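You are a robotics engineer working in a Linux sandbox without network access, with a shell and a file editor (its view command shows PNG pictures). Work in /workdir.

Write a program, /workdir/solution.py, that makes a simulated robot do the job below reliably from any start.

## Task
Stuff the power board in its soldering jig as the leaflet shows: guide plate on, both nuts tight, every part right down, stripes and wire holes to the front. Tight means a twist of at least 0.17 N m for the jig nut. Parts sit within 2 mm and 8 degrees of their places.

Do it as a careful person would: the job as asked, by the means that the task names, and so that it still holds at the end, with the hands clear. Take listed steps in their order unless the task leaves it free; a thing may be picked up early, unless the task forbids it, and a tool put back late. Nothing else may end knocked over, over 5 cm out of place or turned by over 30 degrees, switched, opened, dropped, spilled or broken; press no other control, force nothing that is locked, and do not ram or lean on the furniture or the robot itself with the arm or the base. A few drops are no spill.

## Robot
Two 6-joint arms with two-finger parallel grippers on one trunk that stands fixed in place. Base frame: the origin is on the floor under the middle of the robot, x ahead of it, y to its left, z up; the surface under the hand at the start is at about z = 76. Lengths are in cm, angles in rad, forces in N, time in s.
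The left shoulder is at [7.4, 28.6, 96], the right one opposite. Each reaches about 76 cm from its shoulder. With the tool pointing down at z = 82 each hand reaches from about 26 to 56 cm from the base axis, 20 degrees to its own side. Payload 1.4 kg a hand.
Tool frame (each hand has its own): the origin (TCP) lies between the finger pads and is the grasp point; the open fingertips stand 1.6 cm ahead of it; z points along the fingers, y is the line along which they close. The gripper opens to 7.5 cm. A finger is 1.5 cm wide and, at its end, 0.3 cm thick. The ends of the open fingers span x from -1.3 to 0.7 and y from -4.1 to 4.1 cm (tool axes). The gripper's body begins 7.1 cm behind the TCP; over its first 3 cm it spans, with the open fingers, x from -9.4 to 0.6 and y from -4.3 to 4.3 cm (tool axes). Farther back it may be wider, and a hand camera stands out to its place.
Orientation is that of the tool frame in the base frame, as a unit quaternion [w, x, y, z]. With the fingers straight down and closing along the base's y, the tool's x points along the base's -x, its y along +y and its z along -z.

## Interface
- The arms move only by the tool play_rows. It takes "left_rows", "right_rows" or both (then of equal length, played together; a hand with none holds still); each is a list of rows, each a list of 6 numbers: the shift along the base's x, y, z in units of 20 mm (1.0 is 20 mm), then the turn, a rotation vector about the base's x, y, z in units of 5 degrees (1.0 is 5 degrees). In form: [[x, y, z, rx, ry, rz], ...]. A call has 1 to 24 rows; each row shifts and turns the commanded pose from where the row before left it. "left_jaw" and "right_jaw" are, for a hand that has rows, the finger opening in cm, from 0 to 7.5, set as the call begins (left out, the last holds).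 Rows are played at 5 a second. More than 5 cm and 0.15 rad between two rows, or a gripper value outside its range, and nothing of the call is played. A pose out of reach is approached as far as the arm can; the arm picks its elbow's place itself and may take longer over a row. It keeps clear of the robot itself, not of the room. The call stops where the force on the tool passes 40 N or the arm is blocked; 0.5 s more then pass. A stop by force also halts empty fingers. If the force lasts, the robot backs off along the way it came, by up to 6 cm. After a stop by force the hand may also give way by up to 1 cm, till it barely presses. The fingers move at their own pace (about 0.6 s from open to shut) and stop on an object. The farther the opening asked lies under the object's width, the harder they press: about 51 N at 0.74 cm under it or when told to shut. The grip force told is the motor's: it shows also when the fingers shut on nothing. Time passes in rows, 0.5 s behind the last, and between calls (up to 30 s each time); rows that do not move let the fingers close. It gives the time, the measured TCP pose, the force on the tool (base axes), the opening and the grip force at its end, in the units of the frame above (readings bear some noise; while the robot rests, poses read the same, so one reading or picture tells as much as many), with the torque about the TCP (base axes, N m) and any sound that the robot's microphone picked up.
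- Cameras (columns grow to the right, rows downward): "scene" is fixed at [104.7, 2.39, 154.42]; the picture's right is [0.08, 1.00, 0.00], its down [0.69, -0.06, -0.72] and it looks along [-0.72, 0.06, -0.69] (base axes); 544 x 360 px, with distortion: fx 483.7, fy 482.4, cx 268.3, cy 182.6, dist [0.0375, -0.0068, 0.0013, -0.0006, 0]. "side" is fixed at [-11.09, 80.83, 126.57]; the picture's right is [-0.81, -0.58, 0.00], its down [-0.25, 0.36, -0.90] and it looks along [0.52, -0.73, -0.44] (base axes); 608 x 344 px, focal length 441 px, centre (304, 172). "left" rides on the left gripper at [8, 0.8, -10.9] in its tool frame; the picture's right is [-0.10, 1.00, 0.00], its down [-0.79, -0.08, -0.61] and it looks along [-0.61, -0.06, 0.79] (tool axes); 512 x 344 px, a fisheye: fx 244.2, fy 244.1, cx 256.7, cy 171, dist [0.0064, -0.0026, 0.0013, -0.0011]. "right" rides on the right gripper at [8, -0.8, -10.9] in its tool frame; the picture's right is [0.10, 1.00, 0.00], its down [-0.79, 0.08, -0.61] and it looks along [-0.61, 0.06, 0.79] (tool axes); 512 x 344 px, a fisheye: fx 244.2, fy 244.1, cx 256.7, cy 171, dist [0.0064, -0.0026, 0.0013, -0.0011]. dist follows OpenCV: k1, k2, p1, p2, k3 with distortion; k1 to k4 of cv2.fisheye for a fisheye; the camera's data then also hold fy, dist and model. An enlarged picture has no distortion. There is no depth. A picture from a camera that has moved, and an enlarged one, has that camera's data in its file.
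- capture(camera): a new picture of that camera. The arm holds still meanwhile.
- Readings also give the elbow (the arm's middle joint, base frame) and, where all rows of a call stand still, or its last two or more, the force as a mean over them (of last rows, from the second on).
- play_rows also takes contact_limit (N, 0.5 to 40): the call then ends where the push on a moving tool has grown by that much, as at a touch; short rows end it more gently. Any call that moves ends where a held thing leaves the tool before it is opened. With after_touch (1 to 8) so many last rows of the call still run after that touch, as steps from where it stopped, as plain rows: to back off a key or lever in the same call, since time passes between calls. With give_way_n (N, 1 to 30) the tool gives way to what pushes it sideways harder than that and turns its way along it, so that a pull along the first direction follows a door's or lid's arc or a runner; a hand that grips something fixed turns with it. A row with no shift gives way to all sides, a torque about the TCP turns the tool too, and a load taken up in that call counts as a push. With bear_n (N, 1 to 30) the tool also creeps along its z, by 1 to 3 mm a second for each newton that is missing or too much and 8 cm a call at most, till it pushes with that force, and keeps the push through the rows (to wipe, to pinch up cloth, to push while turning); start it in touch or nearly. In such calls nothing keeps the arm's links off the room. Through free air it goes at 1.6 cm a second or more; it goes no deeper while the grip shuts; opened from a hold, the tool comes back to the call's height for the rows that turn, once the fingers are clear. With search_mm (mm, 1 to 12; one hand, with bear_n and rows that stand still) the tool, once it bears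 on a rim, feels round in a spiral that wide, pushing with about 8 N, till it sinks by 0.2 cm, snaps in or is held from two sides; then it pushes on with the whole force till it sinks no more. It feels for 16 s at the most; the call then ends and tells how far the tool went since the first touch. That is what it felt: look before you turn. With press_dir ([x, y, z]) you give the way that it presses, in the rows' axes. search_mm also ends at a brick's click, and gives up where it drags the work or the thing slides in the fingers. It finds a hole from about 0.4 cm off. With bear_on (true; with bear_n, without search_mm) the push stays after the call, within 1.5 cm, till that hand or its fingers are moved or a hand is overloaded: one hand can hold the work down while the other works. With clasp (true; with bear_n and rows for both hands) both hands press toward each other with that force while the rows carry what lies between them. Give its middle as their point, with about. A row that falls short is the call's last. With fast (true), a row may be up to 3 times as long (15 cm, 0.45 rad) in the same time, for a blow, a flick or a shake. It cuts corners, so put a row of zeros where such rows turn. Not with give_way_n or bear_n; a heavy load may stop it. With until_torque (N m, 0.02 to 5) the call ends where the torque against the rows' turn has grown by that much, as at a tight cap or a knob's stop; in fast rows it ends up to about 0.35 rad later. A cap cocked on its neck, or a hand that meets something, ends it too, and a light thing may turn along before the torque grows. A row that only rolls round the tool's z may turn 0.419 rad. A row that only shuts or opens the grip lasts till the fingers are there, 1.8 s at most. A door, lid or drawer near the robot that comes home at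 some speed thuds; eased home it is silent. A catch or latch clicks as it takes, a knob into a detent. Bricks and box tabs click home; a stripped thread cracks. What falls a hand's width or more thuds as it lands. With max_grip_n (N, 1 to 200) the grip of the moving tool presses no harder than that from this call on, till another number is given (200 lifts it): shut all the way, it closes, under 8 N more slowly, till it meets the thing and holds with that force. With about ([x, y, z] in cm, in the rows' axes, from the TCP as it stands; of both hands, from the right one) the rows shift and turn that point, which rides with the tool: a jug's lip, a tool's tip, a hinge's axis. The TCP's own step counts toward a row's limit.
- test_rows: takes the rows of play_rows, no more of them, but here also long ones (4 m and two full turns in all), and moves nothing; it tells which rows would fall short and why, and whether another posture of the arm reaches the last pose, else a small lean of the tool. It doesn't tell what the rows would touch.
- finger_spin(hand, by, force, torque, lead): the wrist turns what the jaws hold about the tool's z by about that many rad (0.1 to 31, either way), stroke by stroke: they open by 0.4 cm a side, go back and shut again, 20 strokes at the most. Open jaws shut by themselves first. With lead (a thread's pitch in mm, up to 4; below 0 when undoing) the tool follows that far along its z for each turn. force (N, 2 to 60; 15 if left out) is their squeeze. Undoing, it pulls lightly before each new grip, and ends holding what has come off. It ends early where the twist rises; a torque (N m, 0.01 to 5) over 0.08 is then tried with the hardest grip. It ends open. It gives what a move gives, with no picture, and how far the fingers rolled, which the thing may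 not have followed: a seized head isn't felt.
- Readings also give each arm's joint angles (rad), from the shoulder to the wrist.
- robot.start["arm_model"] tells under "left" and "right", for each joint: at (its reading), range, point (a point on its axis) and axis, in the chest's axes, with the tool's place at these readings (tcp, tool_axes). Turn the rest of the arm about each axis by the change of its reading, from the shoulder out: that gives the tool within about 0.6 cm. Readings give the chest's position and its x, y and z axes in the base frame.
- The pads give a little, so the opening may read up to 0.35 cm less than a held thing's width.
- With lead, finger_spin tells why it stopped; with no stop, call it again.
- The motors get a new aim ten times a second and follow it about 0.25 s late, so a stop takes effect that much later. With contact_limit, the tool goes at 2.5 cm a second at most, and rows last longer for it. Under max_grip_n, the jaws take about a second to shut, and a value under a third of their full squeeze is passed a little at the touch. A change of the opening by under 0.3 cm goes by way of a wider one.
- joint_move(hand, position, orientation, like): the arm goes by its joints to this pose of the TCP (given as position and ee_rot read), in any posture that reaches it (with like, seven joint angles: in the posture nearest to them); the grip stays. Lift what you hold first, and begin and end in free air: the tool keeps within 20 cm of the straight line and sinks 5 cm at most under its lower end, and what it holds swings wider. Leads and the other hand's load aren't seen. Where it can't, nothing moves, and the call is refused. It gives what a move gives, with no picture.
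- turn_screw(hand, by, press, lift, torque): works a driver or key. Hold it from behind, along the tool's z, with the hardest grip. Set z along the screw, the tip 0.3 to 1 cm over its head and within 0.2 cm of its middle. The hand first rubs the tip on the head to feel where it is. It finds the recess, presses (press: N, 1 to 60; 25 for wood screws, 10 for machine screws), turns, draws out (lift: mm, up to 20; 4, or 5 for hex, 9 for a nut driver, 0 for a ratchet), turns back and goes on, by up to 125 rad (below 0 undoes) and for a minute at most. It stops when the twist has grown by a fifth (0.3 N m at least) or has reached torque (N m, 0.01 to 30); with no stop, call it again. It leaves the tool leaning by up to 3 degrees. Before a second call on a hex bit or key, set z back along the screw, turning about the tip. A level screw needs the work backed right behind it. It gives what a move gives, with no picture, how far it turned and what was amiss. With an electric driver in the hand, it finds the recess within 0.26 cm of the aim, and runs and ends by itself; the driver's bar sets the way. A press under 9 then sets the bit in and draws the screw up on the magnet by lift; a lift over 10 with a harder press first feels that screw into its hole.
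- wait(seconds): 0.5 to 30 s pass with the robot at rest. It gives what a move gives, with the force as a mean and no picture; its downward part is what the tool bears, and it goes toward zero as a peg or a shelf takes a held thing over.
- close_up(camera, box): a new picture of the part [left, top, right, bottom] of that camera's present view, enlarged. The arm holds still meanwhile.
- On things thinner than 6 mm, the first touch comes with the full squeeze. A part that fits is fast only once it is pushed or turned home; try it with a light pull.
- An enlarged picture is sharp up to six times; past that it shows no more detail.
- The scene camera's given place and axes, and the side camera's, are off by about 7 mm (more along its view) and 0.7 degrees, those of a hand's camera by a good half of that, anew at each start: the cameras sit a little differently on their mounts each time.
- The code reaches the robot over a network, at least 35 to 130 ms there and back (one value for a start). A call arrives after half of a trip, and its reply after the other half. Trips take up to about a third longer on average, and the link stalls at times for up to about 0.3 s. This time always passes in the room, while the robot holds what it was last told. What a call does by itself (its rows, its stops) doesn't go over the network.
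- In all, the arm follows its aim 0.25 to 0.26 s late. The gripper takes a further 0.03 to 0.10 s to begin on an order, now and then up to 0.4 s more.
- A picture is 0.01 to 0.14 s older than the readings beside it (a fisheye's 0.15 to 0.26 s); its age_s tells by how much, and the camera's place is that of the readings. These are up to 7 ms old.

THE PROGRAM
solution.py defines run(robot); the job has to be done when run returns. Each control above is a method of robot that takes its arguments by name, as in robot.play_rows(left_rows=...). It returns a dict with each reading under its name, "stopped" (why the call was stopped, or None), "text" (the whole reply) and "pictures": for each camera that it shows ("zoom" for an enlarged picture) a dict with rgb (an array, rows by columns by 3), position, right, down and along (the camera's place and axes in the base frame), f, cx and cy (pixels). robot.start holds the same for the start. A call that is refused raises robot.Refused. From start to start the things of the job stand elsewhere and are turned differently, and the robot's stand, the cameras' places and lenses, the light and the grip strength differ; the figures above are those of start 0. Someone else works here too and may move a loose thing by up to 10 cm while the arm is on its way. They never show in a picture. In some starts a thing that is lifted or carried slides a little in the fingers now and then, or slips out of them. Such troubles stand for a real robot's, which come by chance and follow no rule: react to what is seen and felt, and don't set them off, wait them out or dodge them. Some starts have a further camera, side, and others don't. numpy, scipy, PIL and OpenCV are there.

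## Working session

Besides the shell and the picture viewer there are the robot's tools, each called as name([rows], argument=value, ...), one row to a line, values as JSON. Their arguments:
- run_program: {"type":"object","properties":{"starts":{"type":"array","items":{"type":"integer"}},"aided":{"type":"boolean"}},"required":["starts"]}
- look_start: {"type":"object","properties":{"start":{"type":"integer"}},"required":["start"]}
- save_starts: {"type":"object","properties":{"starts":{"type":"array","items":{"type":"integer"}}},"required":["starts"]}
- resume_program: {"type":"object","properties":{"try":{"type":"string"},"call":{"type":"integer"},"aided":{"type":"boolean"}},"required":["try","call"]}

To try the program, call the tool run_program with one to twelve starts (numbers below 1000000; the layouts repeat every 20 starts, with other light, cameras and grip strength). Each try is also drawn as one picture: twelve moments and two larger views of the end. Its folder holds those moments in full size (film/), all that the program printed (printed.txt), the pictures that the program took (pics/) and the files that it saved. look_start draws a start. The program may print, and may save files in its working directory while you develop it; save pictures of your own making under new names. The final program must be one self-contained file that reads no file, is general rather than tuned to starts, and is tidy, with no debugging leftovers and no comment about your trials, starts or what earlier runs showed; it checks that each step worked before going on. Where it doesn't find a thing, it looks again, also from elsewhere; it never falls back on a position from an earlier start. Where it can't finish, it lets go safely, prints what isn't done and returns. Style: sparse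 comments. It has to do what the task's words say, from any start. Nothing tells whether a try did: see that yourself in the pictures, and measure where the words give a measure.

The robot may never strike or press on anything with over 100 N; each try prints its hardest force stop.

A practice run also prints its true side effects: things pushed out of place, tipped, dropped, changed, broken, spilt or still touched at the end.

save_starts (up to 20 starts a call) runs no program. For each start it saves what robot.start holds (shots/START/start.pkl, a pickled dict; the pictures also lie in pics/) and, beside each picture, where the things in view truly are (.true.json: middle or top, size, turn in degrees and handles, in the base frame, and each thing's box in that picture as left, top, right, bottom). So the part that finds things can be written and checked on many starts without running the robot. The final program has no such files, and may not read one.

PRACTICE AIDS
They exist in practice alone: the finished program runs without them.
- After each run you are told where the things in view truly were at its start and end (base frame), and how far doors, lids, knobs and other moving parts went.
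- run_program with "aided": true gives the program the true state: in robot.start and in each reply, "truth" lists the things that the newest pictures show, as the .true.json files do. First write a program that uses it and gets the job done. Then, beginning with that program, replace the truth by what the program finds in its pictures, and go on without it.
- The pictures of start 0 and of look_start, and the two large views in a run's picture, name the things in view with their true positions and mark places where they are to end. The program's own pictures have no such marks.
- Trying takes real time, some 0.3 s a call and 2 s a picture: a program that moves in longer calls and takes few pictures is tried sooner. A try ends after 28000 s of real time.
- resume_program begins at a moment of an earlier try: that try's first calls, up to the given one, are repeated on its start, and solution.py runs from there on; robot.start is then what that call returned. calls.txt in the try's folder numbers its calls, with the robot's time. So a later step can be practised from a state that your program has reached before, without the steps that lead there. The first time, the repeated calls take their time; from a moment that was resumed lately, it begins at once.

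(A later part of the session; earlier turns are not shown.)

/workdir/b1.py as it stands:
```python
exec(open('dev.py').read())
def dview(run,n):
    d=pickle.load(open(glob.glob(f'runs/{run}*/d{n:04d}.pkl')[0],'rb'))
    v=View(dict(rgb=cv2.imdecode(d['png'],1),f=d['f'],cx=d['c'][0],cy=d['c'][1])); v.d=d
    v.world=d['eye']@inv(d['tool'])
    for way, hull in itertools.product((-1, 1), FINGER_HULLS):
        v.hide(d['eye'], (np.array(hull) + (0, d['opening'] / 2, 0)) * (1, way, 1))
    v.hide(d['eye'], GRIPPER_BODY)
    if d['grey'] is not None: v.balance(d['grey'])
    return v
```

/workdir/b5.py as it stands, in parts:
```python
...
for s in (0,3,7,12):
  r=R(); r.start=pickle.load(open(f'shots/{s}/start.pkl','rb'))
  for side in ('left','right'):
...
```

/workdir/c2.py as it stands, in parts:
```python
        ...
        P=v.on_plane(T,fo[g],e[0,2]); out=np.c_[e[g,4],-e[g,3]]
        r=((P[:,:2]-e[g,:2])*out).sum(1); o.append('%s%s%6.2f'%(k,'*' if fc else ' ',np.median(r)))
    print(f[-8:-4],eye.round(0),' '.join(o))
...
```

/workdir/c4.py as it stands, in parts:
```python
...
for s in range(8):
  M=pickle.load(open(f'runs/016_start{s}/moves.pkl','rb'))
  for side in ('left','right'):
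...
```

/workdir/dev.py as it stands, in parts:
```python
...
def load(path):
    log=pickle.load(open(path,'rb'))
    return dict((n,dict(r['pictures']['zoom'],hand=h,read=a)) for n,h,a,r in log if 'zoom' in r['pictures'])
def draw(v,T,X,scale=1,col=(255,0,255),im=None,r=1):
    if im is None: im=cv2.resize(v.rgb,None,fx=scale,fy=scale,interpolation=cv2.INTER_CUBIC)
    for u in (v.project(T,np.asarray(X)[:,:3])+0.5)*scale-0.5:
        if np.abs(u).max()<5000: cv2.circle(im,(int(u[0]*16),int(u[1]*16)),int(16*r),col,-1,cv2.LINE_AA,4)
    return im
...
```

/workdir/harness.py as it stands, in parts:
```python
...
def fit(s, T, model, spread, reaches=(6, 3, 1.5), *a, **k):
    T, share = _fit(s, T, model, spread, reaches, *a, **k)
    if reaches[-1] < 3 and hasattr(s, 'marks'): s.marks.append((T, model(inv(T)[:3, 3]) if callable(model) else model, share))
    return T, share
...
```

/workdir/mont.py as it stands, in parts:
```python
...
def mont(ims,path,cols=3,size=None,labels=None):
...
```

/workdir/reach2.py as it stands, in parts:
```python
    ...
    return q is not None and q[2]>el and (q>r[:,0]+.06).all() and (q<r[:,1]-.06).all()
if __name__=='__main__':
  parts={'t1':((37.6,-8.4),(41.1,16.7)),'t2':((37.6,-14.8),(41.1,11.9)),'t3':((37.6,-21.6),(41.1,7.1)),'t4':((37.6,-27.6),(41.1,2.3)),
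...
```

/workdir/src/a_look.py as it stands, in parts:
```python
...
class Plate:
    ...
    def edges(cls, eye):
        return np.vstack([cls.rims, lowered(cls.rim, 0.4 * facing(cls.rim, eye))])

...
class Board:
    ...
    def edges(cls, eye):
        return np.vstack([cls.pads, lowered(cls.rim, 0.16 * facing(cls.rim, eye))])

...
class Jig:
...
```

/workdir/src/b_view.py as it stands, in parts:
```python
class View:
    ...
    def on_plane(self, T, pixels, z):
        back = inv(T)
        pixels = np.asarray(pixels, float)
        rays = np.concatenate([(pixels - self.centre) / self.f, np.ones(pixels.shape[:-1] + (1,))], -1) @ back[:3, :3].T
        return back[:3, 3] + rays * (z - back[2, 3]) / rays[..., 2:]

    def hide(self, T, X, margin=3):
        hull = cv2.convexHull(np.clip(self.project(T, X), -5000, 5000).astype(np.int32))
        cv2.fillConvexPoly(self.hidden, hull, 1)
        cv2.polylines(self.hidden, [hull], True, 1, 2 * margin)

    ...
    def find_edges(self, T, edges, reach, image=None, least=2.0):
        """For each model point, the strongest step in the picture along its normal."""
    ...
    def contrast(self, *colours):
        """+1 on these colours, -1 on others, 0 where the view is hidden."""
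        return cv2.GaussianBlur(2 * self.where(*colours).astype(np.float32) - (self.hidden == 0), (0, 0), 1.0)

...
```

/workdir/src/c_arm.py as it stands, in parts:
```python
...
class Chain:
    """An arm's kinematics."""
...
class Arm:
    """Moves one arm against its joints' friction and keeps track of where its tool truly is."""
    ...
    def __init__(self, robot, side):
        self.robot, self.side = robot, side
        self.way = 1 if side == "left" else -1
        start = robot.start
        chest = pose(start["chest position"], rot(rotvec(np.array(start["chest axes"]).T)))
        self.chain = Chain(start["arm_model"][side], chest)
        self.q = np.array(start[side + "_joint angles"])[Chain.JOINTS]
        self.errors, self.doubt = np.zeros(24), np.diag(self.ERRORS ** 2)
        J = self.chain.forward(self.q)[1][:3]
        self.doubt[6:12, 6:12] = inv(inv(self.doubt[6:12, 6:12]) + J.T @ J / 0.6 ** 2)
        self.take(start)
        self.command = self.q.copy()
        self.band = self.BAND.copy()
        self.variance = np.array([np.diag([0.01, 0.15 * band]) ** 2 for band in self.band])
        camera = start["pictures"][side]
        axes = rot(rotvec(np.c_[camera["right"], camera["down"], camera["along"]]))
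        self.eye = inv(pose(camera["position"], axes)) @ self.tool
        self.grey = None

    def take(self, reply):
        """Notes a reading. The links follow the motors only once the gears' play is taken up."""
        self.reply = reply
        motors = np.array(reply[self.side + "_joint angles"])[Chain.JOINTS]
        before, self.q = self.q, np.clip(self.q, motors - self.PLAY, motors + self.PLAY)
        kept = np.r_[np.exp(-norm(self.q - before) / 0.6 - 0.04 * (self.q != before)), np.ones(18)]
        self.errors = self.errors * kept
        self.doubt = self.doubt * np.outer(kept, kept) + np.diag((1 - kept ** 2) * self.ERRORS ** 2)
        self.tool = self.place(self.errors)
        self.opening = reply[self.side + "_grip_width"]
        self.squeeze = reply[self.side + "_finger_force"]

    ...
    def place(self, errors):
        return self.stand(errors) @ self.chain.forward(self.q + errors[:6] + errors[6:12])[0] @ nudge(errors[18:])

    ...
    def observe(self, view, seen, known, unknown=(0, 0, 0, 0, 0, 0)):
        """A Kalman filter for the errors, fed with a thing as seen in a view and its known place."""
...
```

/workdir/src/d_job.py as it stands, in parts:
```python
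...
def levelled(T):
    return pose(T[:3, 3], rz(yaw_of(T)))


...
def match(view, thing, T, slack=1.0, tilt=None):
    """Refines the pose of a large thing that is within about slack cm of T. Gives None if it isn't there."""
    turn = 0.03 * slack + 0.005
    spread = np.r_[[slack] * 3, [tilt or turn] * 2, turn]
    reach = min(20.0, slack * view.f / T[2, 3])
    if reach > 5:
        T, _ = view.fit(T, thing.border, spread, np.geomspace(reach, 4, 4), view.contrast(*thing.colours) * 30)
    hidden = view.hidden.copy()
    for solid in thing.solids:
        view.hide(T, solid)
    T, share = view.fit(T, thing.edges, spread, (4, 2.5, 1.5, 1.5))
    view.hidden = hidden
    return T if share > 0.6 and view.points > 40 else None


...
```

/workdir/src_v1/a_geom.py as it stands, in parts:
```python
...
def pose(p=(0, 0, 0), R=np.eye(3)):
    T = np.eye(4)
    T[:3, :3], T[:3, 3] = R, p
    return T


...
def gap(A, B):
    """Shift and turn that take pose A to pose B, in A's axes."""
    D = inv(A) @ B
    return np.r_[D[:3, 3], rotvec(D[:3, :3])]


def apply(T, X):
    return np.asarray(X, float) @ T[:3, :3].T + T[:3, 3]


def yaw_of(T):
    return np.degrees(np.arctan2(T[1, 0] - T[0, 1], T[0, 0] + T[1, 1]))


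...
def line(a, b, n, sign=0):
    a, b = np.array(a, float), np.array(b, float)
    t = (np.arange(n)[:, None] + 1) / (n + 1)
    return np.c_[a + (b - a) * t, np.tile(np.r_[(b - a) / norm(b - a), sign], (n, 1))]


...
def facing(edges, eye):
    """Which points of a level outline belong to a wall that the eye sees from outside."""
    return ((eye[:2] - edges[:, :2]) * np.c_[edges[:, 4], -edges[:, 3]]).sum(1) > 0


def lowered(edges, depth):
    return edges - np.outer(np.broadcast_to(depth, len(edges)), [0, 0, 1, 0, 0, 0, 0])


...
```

```bash
cd /workdir && cat > c5.py <<'EOF'
exec(open('b1.py').read())
np.set_printoptions(precision=2)
import re
def fake(s,side):
    class R: start=pickle.load(open(f'shots/{s}/start.pkl','rb'))
    a=Arm(R,side); a.PLAY=0*Arm.PLAY+1e-9; return a
def put(a,d):
    qq=np.zeros(7); qq[Chain.JOINTS]=d['q']; a.eye=d['eye']
    a.take({a.side+'_joint angles':qq,a.side+'_grip_width':0,a.side+'_finger_force':0})
OUT={}
for s in range(8):
    run=f'016_start{s}'; V=[]
    for f in sorted(glob.glob(f'runs/{run}/d0*.pkl')):
        d=pickle.load(open(f,'rb'))
        if d['side']!='left' or not d['marks'] or d['grey'] is None: continue
        v=dview(run,int(f[-8:-4])); v.n=int(f[-8:-4]); v.things={}
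        for T,sh in d['marks']:
            if sh<0.6: continue
            for th in (Plate,Board,Jig):
                S,share=v.fit(T,th.edges,(.3,.3,.3,.01,.01,.01),(2,1.5))
                if share>0.7 and norm(gap(S,T)[:3])<0.3 and th not in v.things: v.things[th]=(S,v.covariance); break
        V.append(v)
    a=fake(s,'left'); L={}
    for v in V:
        put(a,v.d)
        if v.d['opening']>4:
            for th in (Plate,Board):
                if th in v.things:
                    S,v.covariance=v.things[th]; v.world=a.eye@inv(a.tool); W=levelled(inv(v.world)@S)
                    k=(th,W[1,3]>20)
                    if k in L: a.observe(v,S,L[k])
                    else: a.observe(v,S,W,(9,9,9,.001,.001,1)); L[k]=levelled(inv(v.world)@S); a.observe(v,S,L[k])
    a.errors[:6]=0; x=a.errors.copy()
    OUT[s]=[]
    for v in V:
        if Jig in v.things:
            put(a,v.d); a.errors=x.copy(); v.world=a.eye@inv(a.place(x))
            for th in (Plate,Board):
                if th in v.things and v.d['opening']<4:
                    v.hide(v.things[th][0],th.rim[:,:3],4)
                    for so in th.solids: v.hide(v.things[th][0],so)
            OUT[s].append(v)
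    print(s,len(V),len(OUT[s]),[ (k[0].name,show_) for k,show_ in ((k,T[:3,3]) for k,T in L.items())])
pickle.dump({s:[(v.n,v.world,v.hidden,v.things[Jig][0],[t.name for t in v.things]) for v in OUT[s]] for s in OUT},open('jigviews.pkl','wb'))
EOF
python c5.py; cat > c6.py <<'EOF'
exec(open('b1.py').read())
np.set_printoptions(precision=2)
D=pickle.load(open('jigviews.pkl','rb'))
V={}
for s in D:
    for n,W,h,S,names in D[s][:12]:
        v=dview(f'016_start{s}',n); v.world=W; v.hidden=h; v.S=S; v.kind='empty' if v.d['opening']>4 else names[0][:5]; V[s,n]=v
def test(name,f):
    R={}
    for (s,n),v in V.items():
        T,sh=f(v); W=inv(v.world)@T; R.setdefault(v.kind,[]).append(np.r_[np.degrees(gap(levelled(W),W)[3:5]),sh,np.degrees(np.sqrt(np.diag(v.covariance)[3:5]))])
    print(name)
    for k in R: print('  ',k,len(R[k]),np.mean(R[k],0),np.std(R[k],0))
sp=(.6,.6,.6,.02,.02,.02)
if __name__=='__main__':
  test('now',lambda v:v.fit(v.S,Jig.edges,sp,(4,2.5,1.5,1.5)))
  E=lambda eye:Jig.edges(eye)*[1,1,1,1,1,1,0]-[0,0,0,0,0,0,1]*np.r_[np.ones(len(Jig.rim)),-np.ones(len(Jig.label))][:,None]
  test('contrast',lambda v:v.fit(v.S,E,sp,(4,2.5,1.5,1.5),v.contrast('brown')*30))
  test('tint',lambda v:v.fit(v.S,E,sp,(4,2.5,1.5,1.5),np.clip(v.tint[...,0],0,0.35)*150))
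  def red(v):
      c=v.smooth/(v.grey/v.grey.mean()).astype(np.float32); return np.maximum(c[...,0]-c[...,1],0)*2
  test('red',lambda v:v.fit(v.S,E,sp,(4,2.5,1.5,1.5),red(v)))
EOF
python c6.py
```

```text
0 36 16 [('board', array([44.7 , 30.62, 77.53])), ('guide plate', array([44.37, 45.39, 78.01])), ('guide plate', array([46.56, 10.02, 79.75]))]
1 36 11 [('board', array([46.15, 30.35, 77.79])), ('guide plate', array([46.32, 45.37, 78.16])), ('guide plate', array([46.46,  9.94, 79.89]))]
2 25 9 [('board', array([44.44, 30.85, 77.73])), ('guide plate', array([44.02, 45.5 , 78.26]))]
3 27 16 [('board', array([45.74, 29.86, 77.26])), ('guide plate', array([46.  , 45.37, 77.35]))]
4 23 17 [('board', array([46.31, 30.91, 78.03])), ('guide plate', array([46.3 , 45.33, 77.76]))]
5 33 12 [('board', array([45.21, 30.91, 77.7 ])), ('guide plate', array([44.93, 45.5 , 78.3 ])), ('guide plate', array([47.2 , 10.21, 80.02]))]
6 24 16 [('board', array([45.57, 30.92, 78.05])), ('guide plate', array([45.42, 45.56, 78.59]))]
7 30 18 [('board', array([45.1 , 30.25, 77.69])), ('guide plate', array([45.13, 45.31, 78.01])), ('guide plate', array([46.16,  9.68, 79.68]))]
now
   empty 42 [ 0.76 -0.74  0.92  0.15  0.12] [1.29 1.28 0.06 0.05 0.03]
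   board 44 [ 1.91 -1.02  0.82  0.1   0.07] [1.03 0.56 0.07 0.02 0.02]
   guide 6 [ 0.23 -0.58  0.93  0.28  0.16] [1.51 0.76 0.05 0.06 0.02]
contrast
   empty 42 [-0.06 -0.62  0.85  0.18  0.16] [0.62 1.14 0.18 0.17 0.21]
   board 44 [ 1.1  -0.93  0.87  0.11  0.07] [0.77 0.66 0.08 0.03 0.02]
   guide 6 [ 1.64 -0.73  0.91  0.19  0.14] [0.84 0.54 0.08 0.08 0.03]
tint
   empty 42 [-0.49 -0.33  0.82  0.19  0.17] [0.44 0.81 0.17 0.21 0.21]
   board 44 [ 1.27 -1.31  0.72  0.12  0.07] [1.25 0.78 0.08 0.03 0.04]
   guide 6 [ 3.16 -0.13  0.73  0.28  0.19] [2.41 0.98 0.14 0.05 0.04]
red
   empty 42 [ 0.01 -0.26  0.89  0.18  0.18] [0.35 0.27 0.19 0.21 0.22]
   board 44 [ 1.13 -0.59  0.81  0.11  0.08] [1.22 0.75 0.1  0.03 0.04]
   guide 6 [ 2.12 -0.87  0.77  0.29  0.19] [2.3  0.84 0.13 0.08 0.04]
```

```bash
cd /workdir && cat > c7.py <<'EOF'
exec(open('c6.py').read().split("if __name__")[0])
E=lambda eye:Jig.edges(eye)*[1,1,1,1,1,1,0]-[0,0,0,0,0,0,1]*np.r_[np.ones(len(Jig.rim)),-np.ones(len(Jig.label))][:,None]
def red(v):
    c=v.smooth/(v.grey/v.grey.mean()).astype(np.float32); return np.maximum(c[...,0]-c[...,1],0)*2
ims=[]
for (s,n),v in V.items():
    if s not in (0,1,5,7): continue
    T=v.world@levelled(inv(v.world)@v.S); C=np.array([0,-7.15,0]); T=pose(apply(v.S,C)-apply(T,C))@T
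    T,sh=v.fit(T,E,(.6,.6,.6,1e-4,1e-4,.02),(6,4,2.5,1.5,1.5),red(v)); eye=inv(T)[:3,3]
    L={'front':line((-12,-7.48,0),(12,-7.48,0),60,-1),'right':line((12.48,-7,0),(12.48,7,0),40,-1),'back':line((12,7.48,0),(-12,7.48,0),60,-1),'left':line((-12.48,7,0),(-12.48,-7,0),40,-1),
       'lf':line((-3,-7.4,0),(3,-7.4,0),30,-1),'lb':line((3,-6.9,0),(-3,-6.9,0),30,-1),'lr':line((3, -7.3, 0), (3, -7, 0), 14, -1),'ll':line((-3, -7, 0), (-3, -7.3, 0), 14, -1)}
    o=[]
    for k,e in L.items():
        fc=len(k)>2 and facing(e,eye)[0]
        e=lowered(e,1.7*fc)
        fo,nn,se,g=v.find_edges(T,e,3,red(v) if len(k)>2 else None)
        if g.sum()<8: o.append('%s    -  '%k); continue
        P=v.on_plane(T,fo[g],e[0,2]); out=np.c_[e[g,4],-e[g,3]]
        r=((P[:,:2]-e[g,:2])*out).sum(1); o.append('%s%s%6.2f'%(k,'*' if fc else ' ',np.median(r)))
    W=inv(v.world)@T
    print(s,n,v.kind,eye.round(0),W[:3,3],'%.2f'%yaw_of(W),' '.join(o))
    if s in(0,5) and len(ims)<6 and (v.kind!='empty' and n%2 or n==7 or n==9): ims.append(np.vstack([draw(v,T,E(eye),1,r=0.5),cv2.cvtColor(np.clip(red(v)*3,0,255).astype(np.uint8),8)])[np.r_[100:400,612:912]])
mont(ims,'v/a.png',3)
EOF
python c7.py
```

```text
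0 7 empty [  7. -17.  25.] [46.67 10.14 79.29] -87.44 front*  0.01 right  -0.01 back   0.01 left  -0.01 lf   0.03 lb   0.01 lr  -0.06 ll   0.06
0 9 empty [ -8. -15.  22.] [46.74  9.87 79.31] -88.02 front* -0.01 right   0.01 back  -0.03 left   0.00 lf   0.02 lb   0.02 lr  -0.01 ll   0.03
0 11 empty [  1. -14.  20.] [46.57 10.24 79.33] -87.57 front* -0.01 right   0.01 back  -0.03 left   0.00 lf   0.00 lb   0.03 lr   0.01 ll   0.00
0 13 empty [-15.  -8.  19.] [46.82  9.59 79.35] -88.38 front* -0.00 right    -   back   0.01 left* -0.01 lf   0.01 lb   0.02 lr  -0.15 ll   0.20
0 15 empty [ -1. -17.  19.] [46.78 10.1  79.29] -87.10 front* -0.00 right  -0.00 back  -0.01 left   0.03 lf   0.03 lb   0.01 lr  -0.08 ll   0.07
0 35 board [-1. -8. 15.] [46.86  9.8  79.46] -87.74 front*  0.00 right    -   back    -   left   0.00 lf   0.03 lb  -0.03 lr  -0.05 ll   0.06
0 40 board [-1. -9. 14.] [46.81  9.8  79.44] -87.93 front* -0.01 right   0.00 back    -   left  -0.00 lf   0.05 lb  -0.05 lr  -0.05 ll   0.06
0 45 board [-1. -8. 12.] [46.77  9.76 79.38] -87.84 front*  0.00 right   0.02 back    -   left  -0.01 lf   0.02 lb  -0.02 lr  -0.09 ll   0.09
0 47 board [-1. -8. 14.] [46.84  9.77 79.47] -87.79 front* -0.00 right   0.04 back    -   left  -0.01 lf   0.04 lb  -0.03 lr  -0.06 ll   0.06
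0 50 board [-1. -9. 13.] [46.8   9.81 79.45] -87.88 front* -0.01 right   0.00 back    -   left   0.00 lf   0.06 lb  -0.06 lr  -0.05 ll   0.05
0 55 board [-1. -8. 12.] [46.79  9.86 79.47] -87.89 front* -0.00 right   0.03 back  -0.02 left  -0.01 lf   0.03 lb  -0.03 lr  -0.07 ll   0.06
0 57 board [-1. -9. 14.] [46.88  9.87 79.47] -87.92 front* -0.02 right    -   back    -   left   0.00 lf   0.05 lb  -0.05 lr  -0.06 ll   0.06
1 5 empty [ -8. -17.  26.] [46.34  9.8  79.36] -92.74 front* -0.02 right   0.00 back  -0.05 left   0.02 lf   0.03 lb   0.01 lr   0.02 ll  -0.01
1 7 empty [ -7. -15.  22.] [46.37  9.75 79.49] -92.70 front* -0.01 right   0.00 back  -0.04 left   0.03 lf   0.03 lb   0.00 lr   0.01 ll   0.01
1 9 empty [  2. -15.  21.] [46.78  9.78 79.55] -92.61 front* -0.01 right   0.00 back  -0.01 left   0.00 lf   0.02 lb   0.00 lr   0.01 ll  -0.00
1 11 empty [-14.  -9.  19.] [46.34  9.82 79.47] -92.95 front* -0.02 right    -   back   0.00 left* -0.00 lf   0.04 lb  -0.02 lr   0.02 ll   0.03
1 13 empty [  2. -17.  19.] [46.79  9.51 79.45] -92.68 front* -0.01 right   0.01 back  -0.02 left  -0.01 lf   0.03 lb   0.00 lr  -0.01 ll   0.01
1 33 board [-2. -9. 15.] [46.81  9.9  79.6 ] -92.75 front* -0.01 right    -   back    -   left   0.01 lf   0.06 lb  -0.07 lr  -0.01 ll  -0.01
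1 40 board [-2. -9. 14.] [46.8   9.92 79.53] -92.65 front* -0.01 right  -0.03 back    -   left   0.01 lf   0.06 lb  -0.06 lr   0.02 ll  -0.03
1 46 board [-2. -9. 14.] [46.88  9.95 79.49] -92.66 front* -0.01 right  -0.04 back    -   left   0.02 lf   0.08 lb  -0.08 lr   0.02 ll  -0.04
1 51 board [-1. -8. 13.] [46.78  9.94 79.55] -92.66 front* -0.01 right  -0.03 back  -0.00 left   0.01 lf   0.02 lb  -0.02 lr   0.01 ll  -0.01
1 115 guide [ -1. -10.  15.] [46.67  9.82 79.53] -93.56 front* -0.05 right    -   back    -   left    -   lf   0.04 lb  -0.04 lr  -0.00 ll   0.00
1 130 guide [-1. -9. 14.] [46.82  9.86 79.55] -92.69 front* -0.01 right    -   back    -   left    -   lf   0.15 lb    -   lr    -   ll   0.00
5 5 empty [ -9. -18.  26.] [47.09 10.25 79.25] -88.58 front* -0.02 right   0.02 back  -0.06 left   0.01 lf   0.09 lb   0.04 lr   0.10 ll  -0.00
5 7 empty [ -9. -15.  22.] [47.   10.15 79.44] -88.73 front* -0.01 right   0.03 back  -0.08 left   0.03 lf   0.08 lb   0.04 lr   0.10 ll  -0.01
5 9 empty [  1. -15.  20.] [47.12 10.36 79.62] -88.69 front* -0.01 right   0.04 back  -0.09 left   0.00 lf   0.06 lb   0.04 lr   0.10 ll  -0.02
5 11 empty [-15.  -9.  19.] [47.15  9.71 79.58] -88.97 front*  0.01 right    -   back  -0.01 left* -0.00 lf   0.08 lb  -0.00 lr  -0.00 ll   0.13
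5 13 empty [  1. -17.  19.] [47.17 10.37 79.41] -88.58 front* -0.01 right   0.00 back  -0.02 left   0.03 lf   0.08 lb   0.03 lr   0.04 ll   0.02
5 34 board [-2. -8. 15.] [47.28 10.09 79.83] -88.68 front* -0.00 right    -   back    -   left  -0.00 lf   0.03 lb  -0.00 lr   0.01 ll   0.03
5 41 board [-2. -9. 14.] [47.44 10.02 79.76] -88.64 front* -0.02 right  -0.00 back    -   left   0.00 lf   0.05 lb  -0.02 lr   0.01 ll   0.04
5 49 board [-1. -8. 13.] [47.4   9.99 79.85] -88.72 front* -0.00 right  -0.00 back  -0.01 left   0.00 lf   0.03 lb   0.00 lr   0.01 ll   0.04
5 62 guide [ -1. -11.  20.] [47.24 10.33 79.78] -88.73 front* -0.02 right    -   back    -   left    -   lf   0.10 lb  -0.03 lr   0.08 ll  -0.02
5 82 guide [ -1. -11.  13.] [47.19 10.23 79.92] -88.75 front* -0.00 right    -   back    -   left    -   lf   0.02 lb   0.01 lr  -0.05 ll  -0.05
5 84 guide [ -2. -10.  14.] [47.11 10.28 79.98] -88.71 front* -0.00 right    -   back    -   left    -   lf   0.02 lb   0.02 lr  -0.05 ll  -0.04
5 132 guide [ -1. -11.  13.] [47.22 10.05 80.19] -88.74 front* -0.00 right    -   back    -   left    -   lf   0.03 lb   0.00 lr  -0.06 ll  -0.06
7 7 empty [  7. -17.  26.] [46.39  9.43 79.36] -90.26 front*  0.01 right   0.00 back   0.07 left  -0.02 lf   0.03 lb   0.01 lr  -0.10 ll   0.08
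7 9 empty [ -7. -16.  22.] [46.32  9.4  79.52] -90.70 front* -0.00 right   0.02 back  -0.00 left  -0.01 lf   0.03 lb   0.00 lr  -0.02 ll   0.03
7 11 empty [  2. -15.  20.] [46.15  9.63 79.42] -90.25 front*  0.01 right   0.02 back  -0.00 left  -0.01 lf   0.01 lb   0.01 lr  -0.02 ll   0.01
7 13 empty [-14.  -9.  19.] [46.21  9.52 79.44] -91.16 front* -0.01 right    -   back   0.05 left* -0.02 lf   0.05 lb  -0.03 lr  -0.06 ll   0.09
7 15 empty [  0. -18.  19.] [46.22  9.48 79.44] -90.15 front* -0.00 right   0.02 back  -0.08 left  -0.04 lf   0.02 lb   0.02 lr  -0.02 ll   0.04
7 17 empty [-14. -12.  28.] [45.03 29.88 77.7 ] -1.80 front    -   right    -   back    -   left    -   lf  -0.27 lb  -0.47 lr    -   ll    -  
7 35 board [-1. -9. 15.] [46.52  9.55 79.47] -90.25 front*  0.00 right    -   back    -   left  -0.01 lf   0.01 lb  -0.01 lr  -0.01 ll   0.01
7 38 board [-1. -9. 14.] [46.48  9.61 79.55] -90.63 front* -0.04 right   0.01 back    -   left   0.01 lf   0.08 lb  -0.09 lr  -0.01 ll  -0.02
7 46 board [-1. -8. 13.] [46.28  9.5  79.41] -90.68 front* -0.02 right   0.03 back  -0.04 left  -0.03 lf   0.02 lb  -0.02 lr  -0.03 ll   0.01
7 48 board [-1. -9. 14.] [46.5   9.62 79.49] -90.43 front* -0.01 right   0.03 back    -   left  -0.01 lf   0.11 lb  -0.11 lr  -0.01 ll   0.01
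7 51 board [-1. -9. 14.] [46.35  9.61 79.48] -90.47 front*  0.00 right   0.03 back    -   left  -0.01 lf   0.00 lb  -0.00 lr  -0.02 ll   0.00
7 56 board [-1. -8. 13.] [46.32  9.53 79.38] -90.58 front* -0.00 right   0.03 back    -   left  -0.02 lf   0.06 lb  -0.06 lr  -0.02 ll   0.01
```

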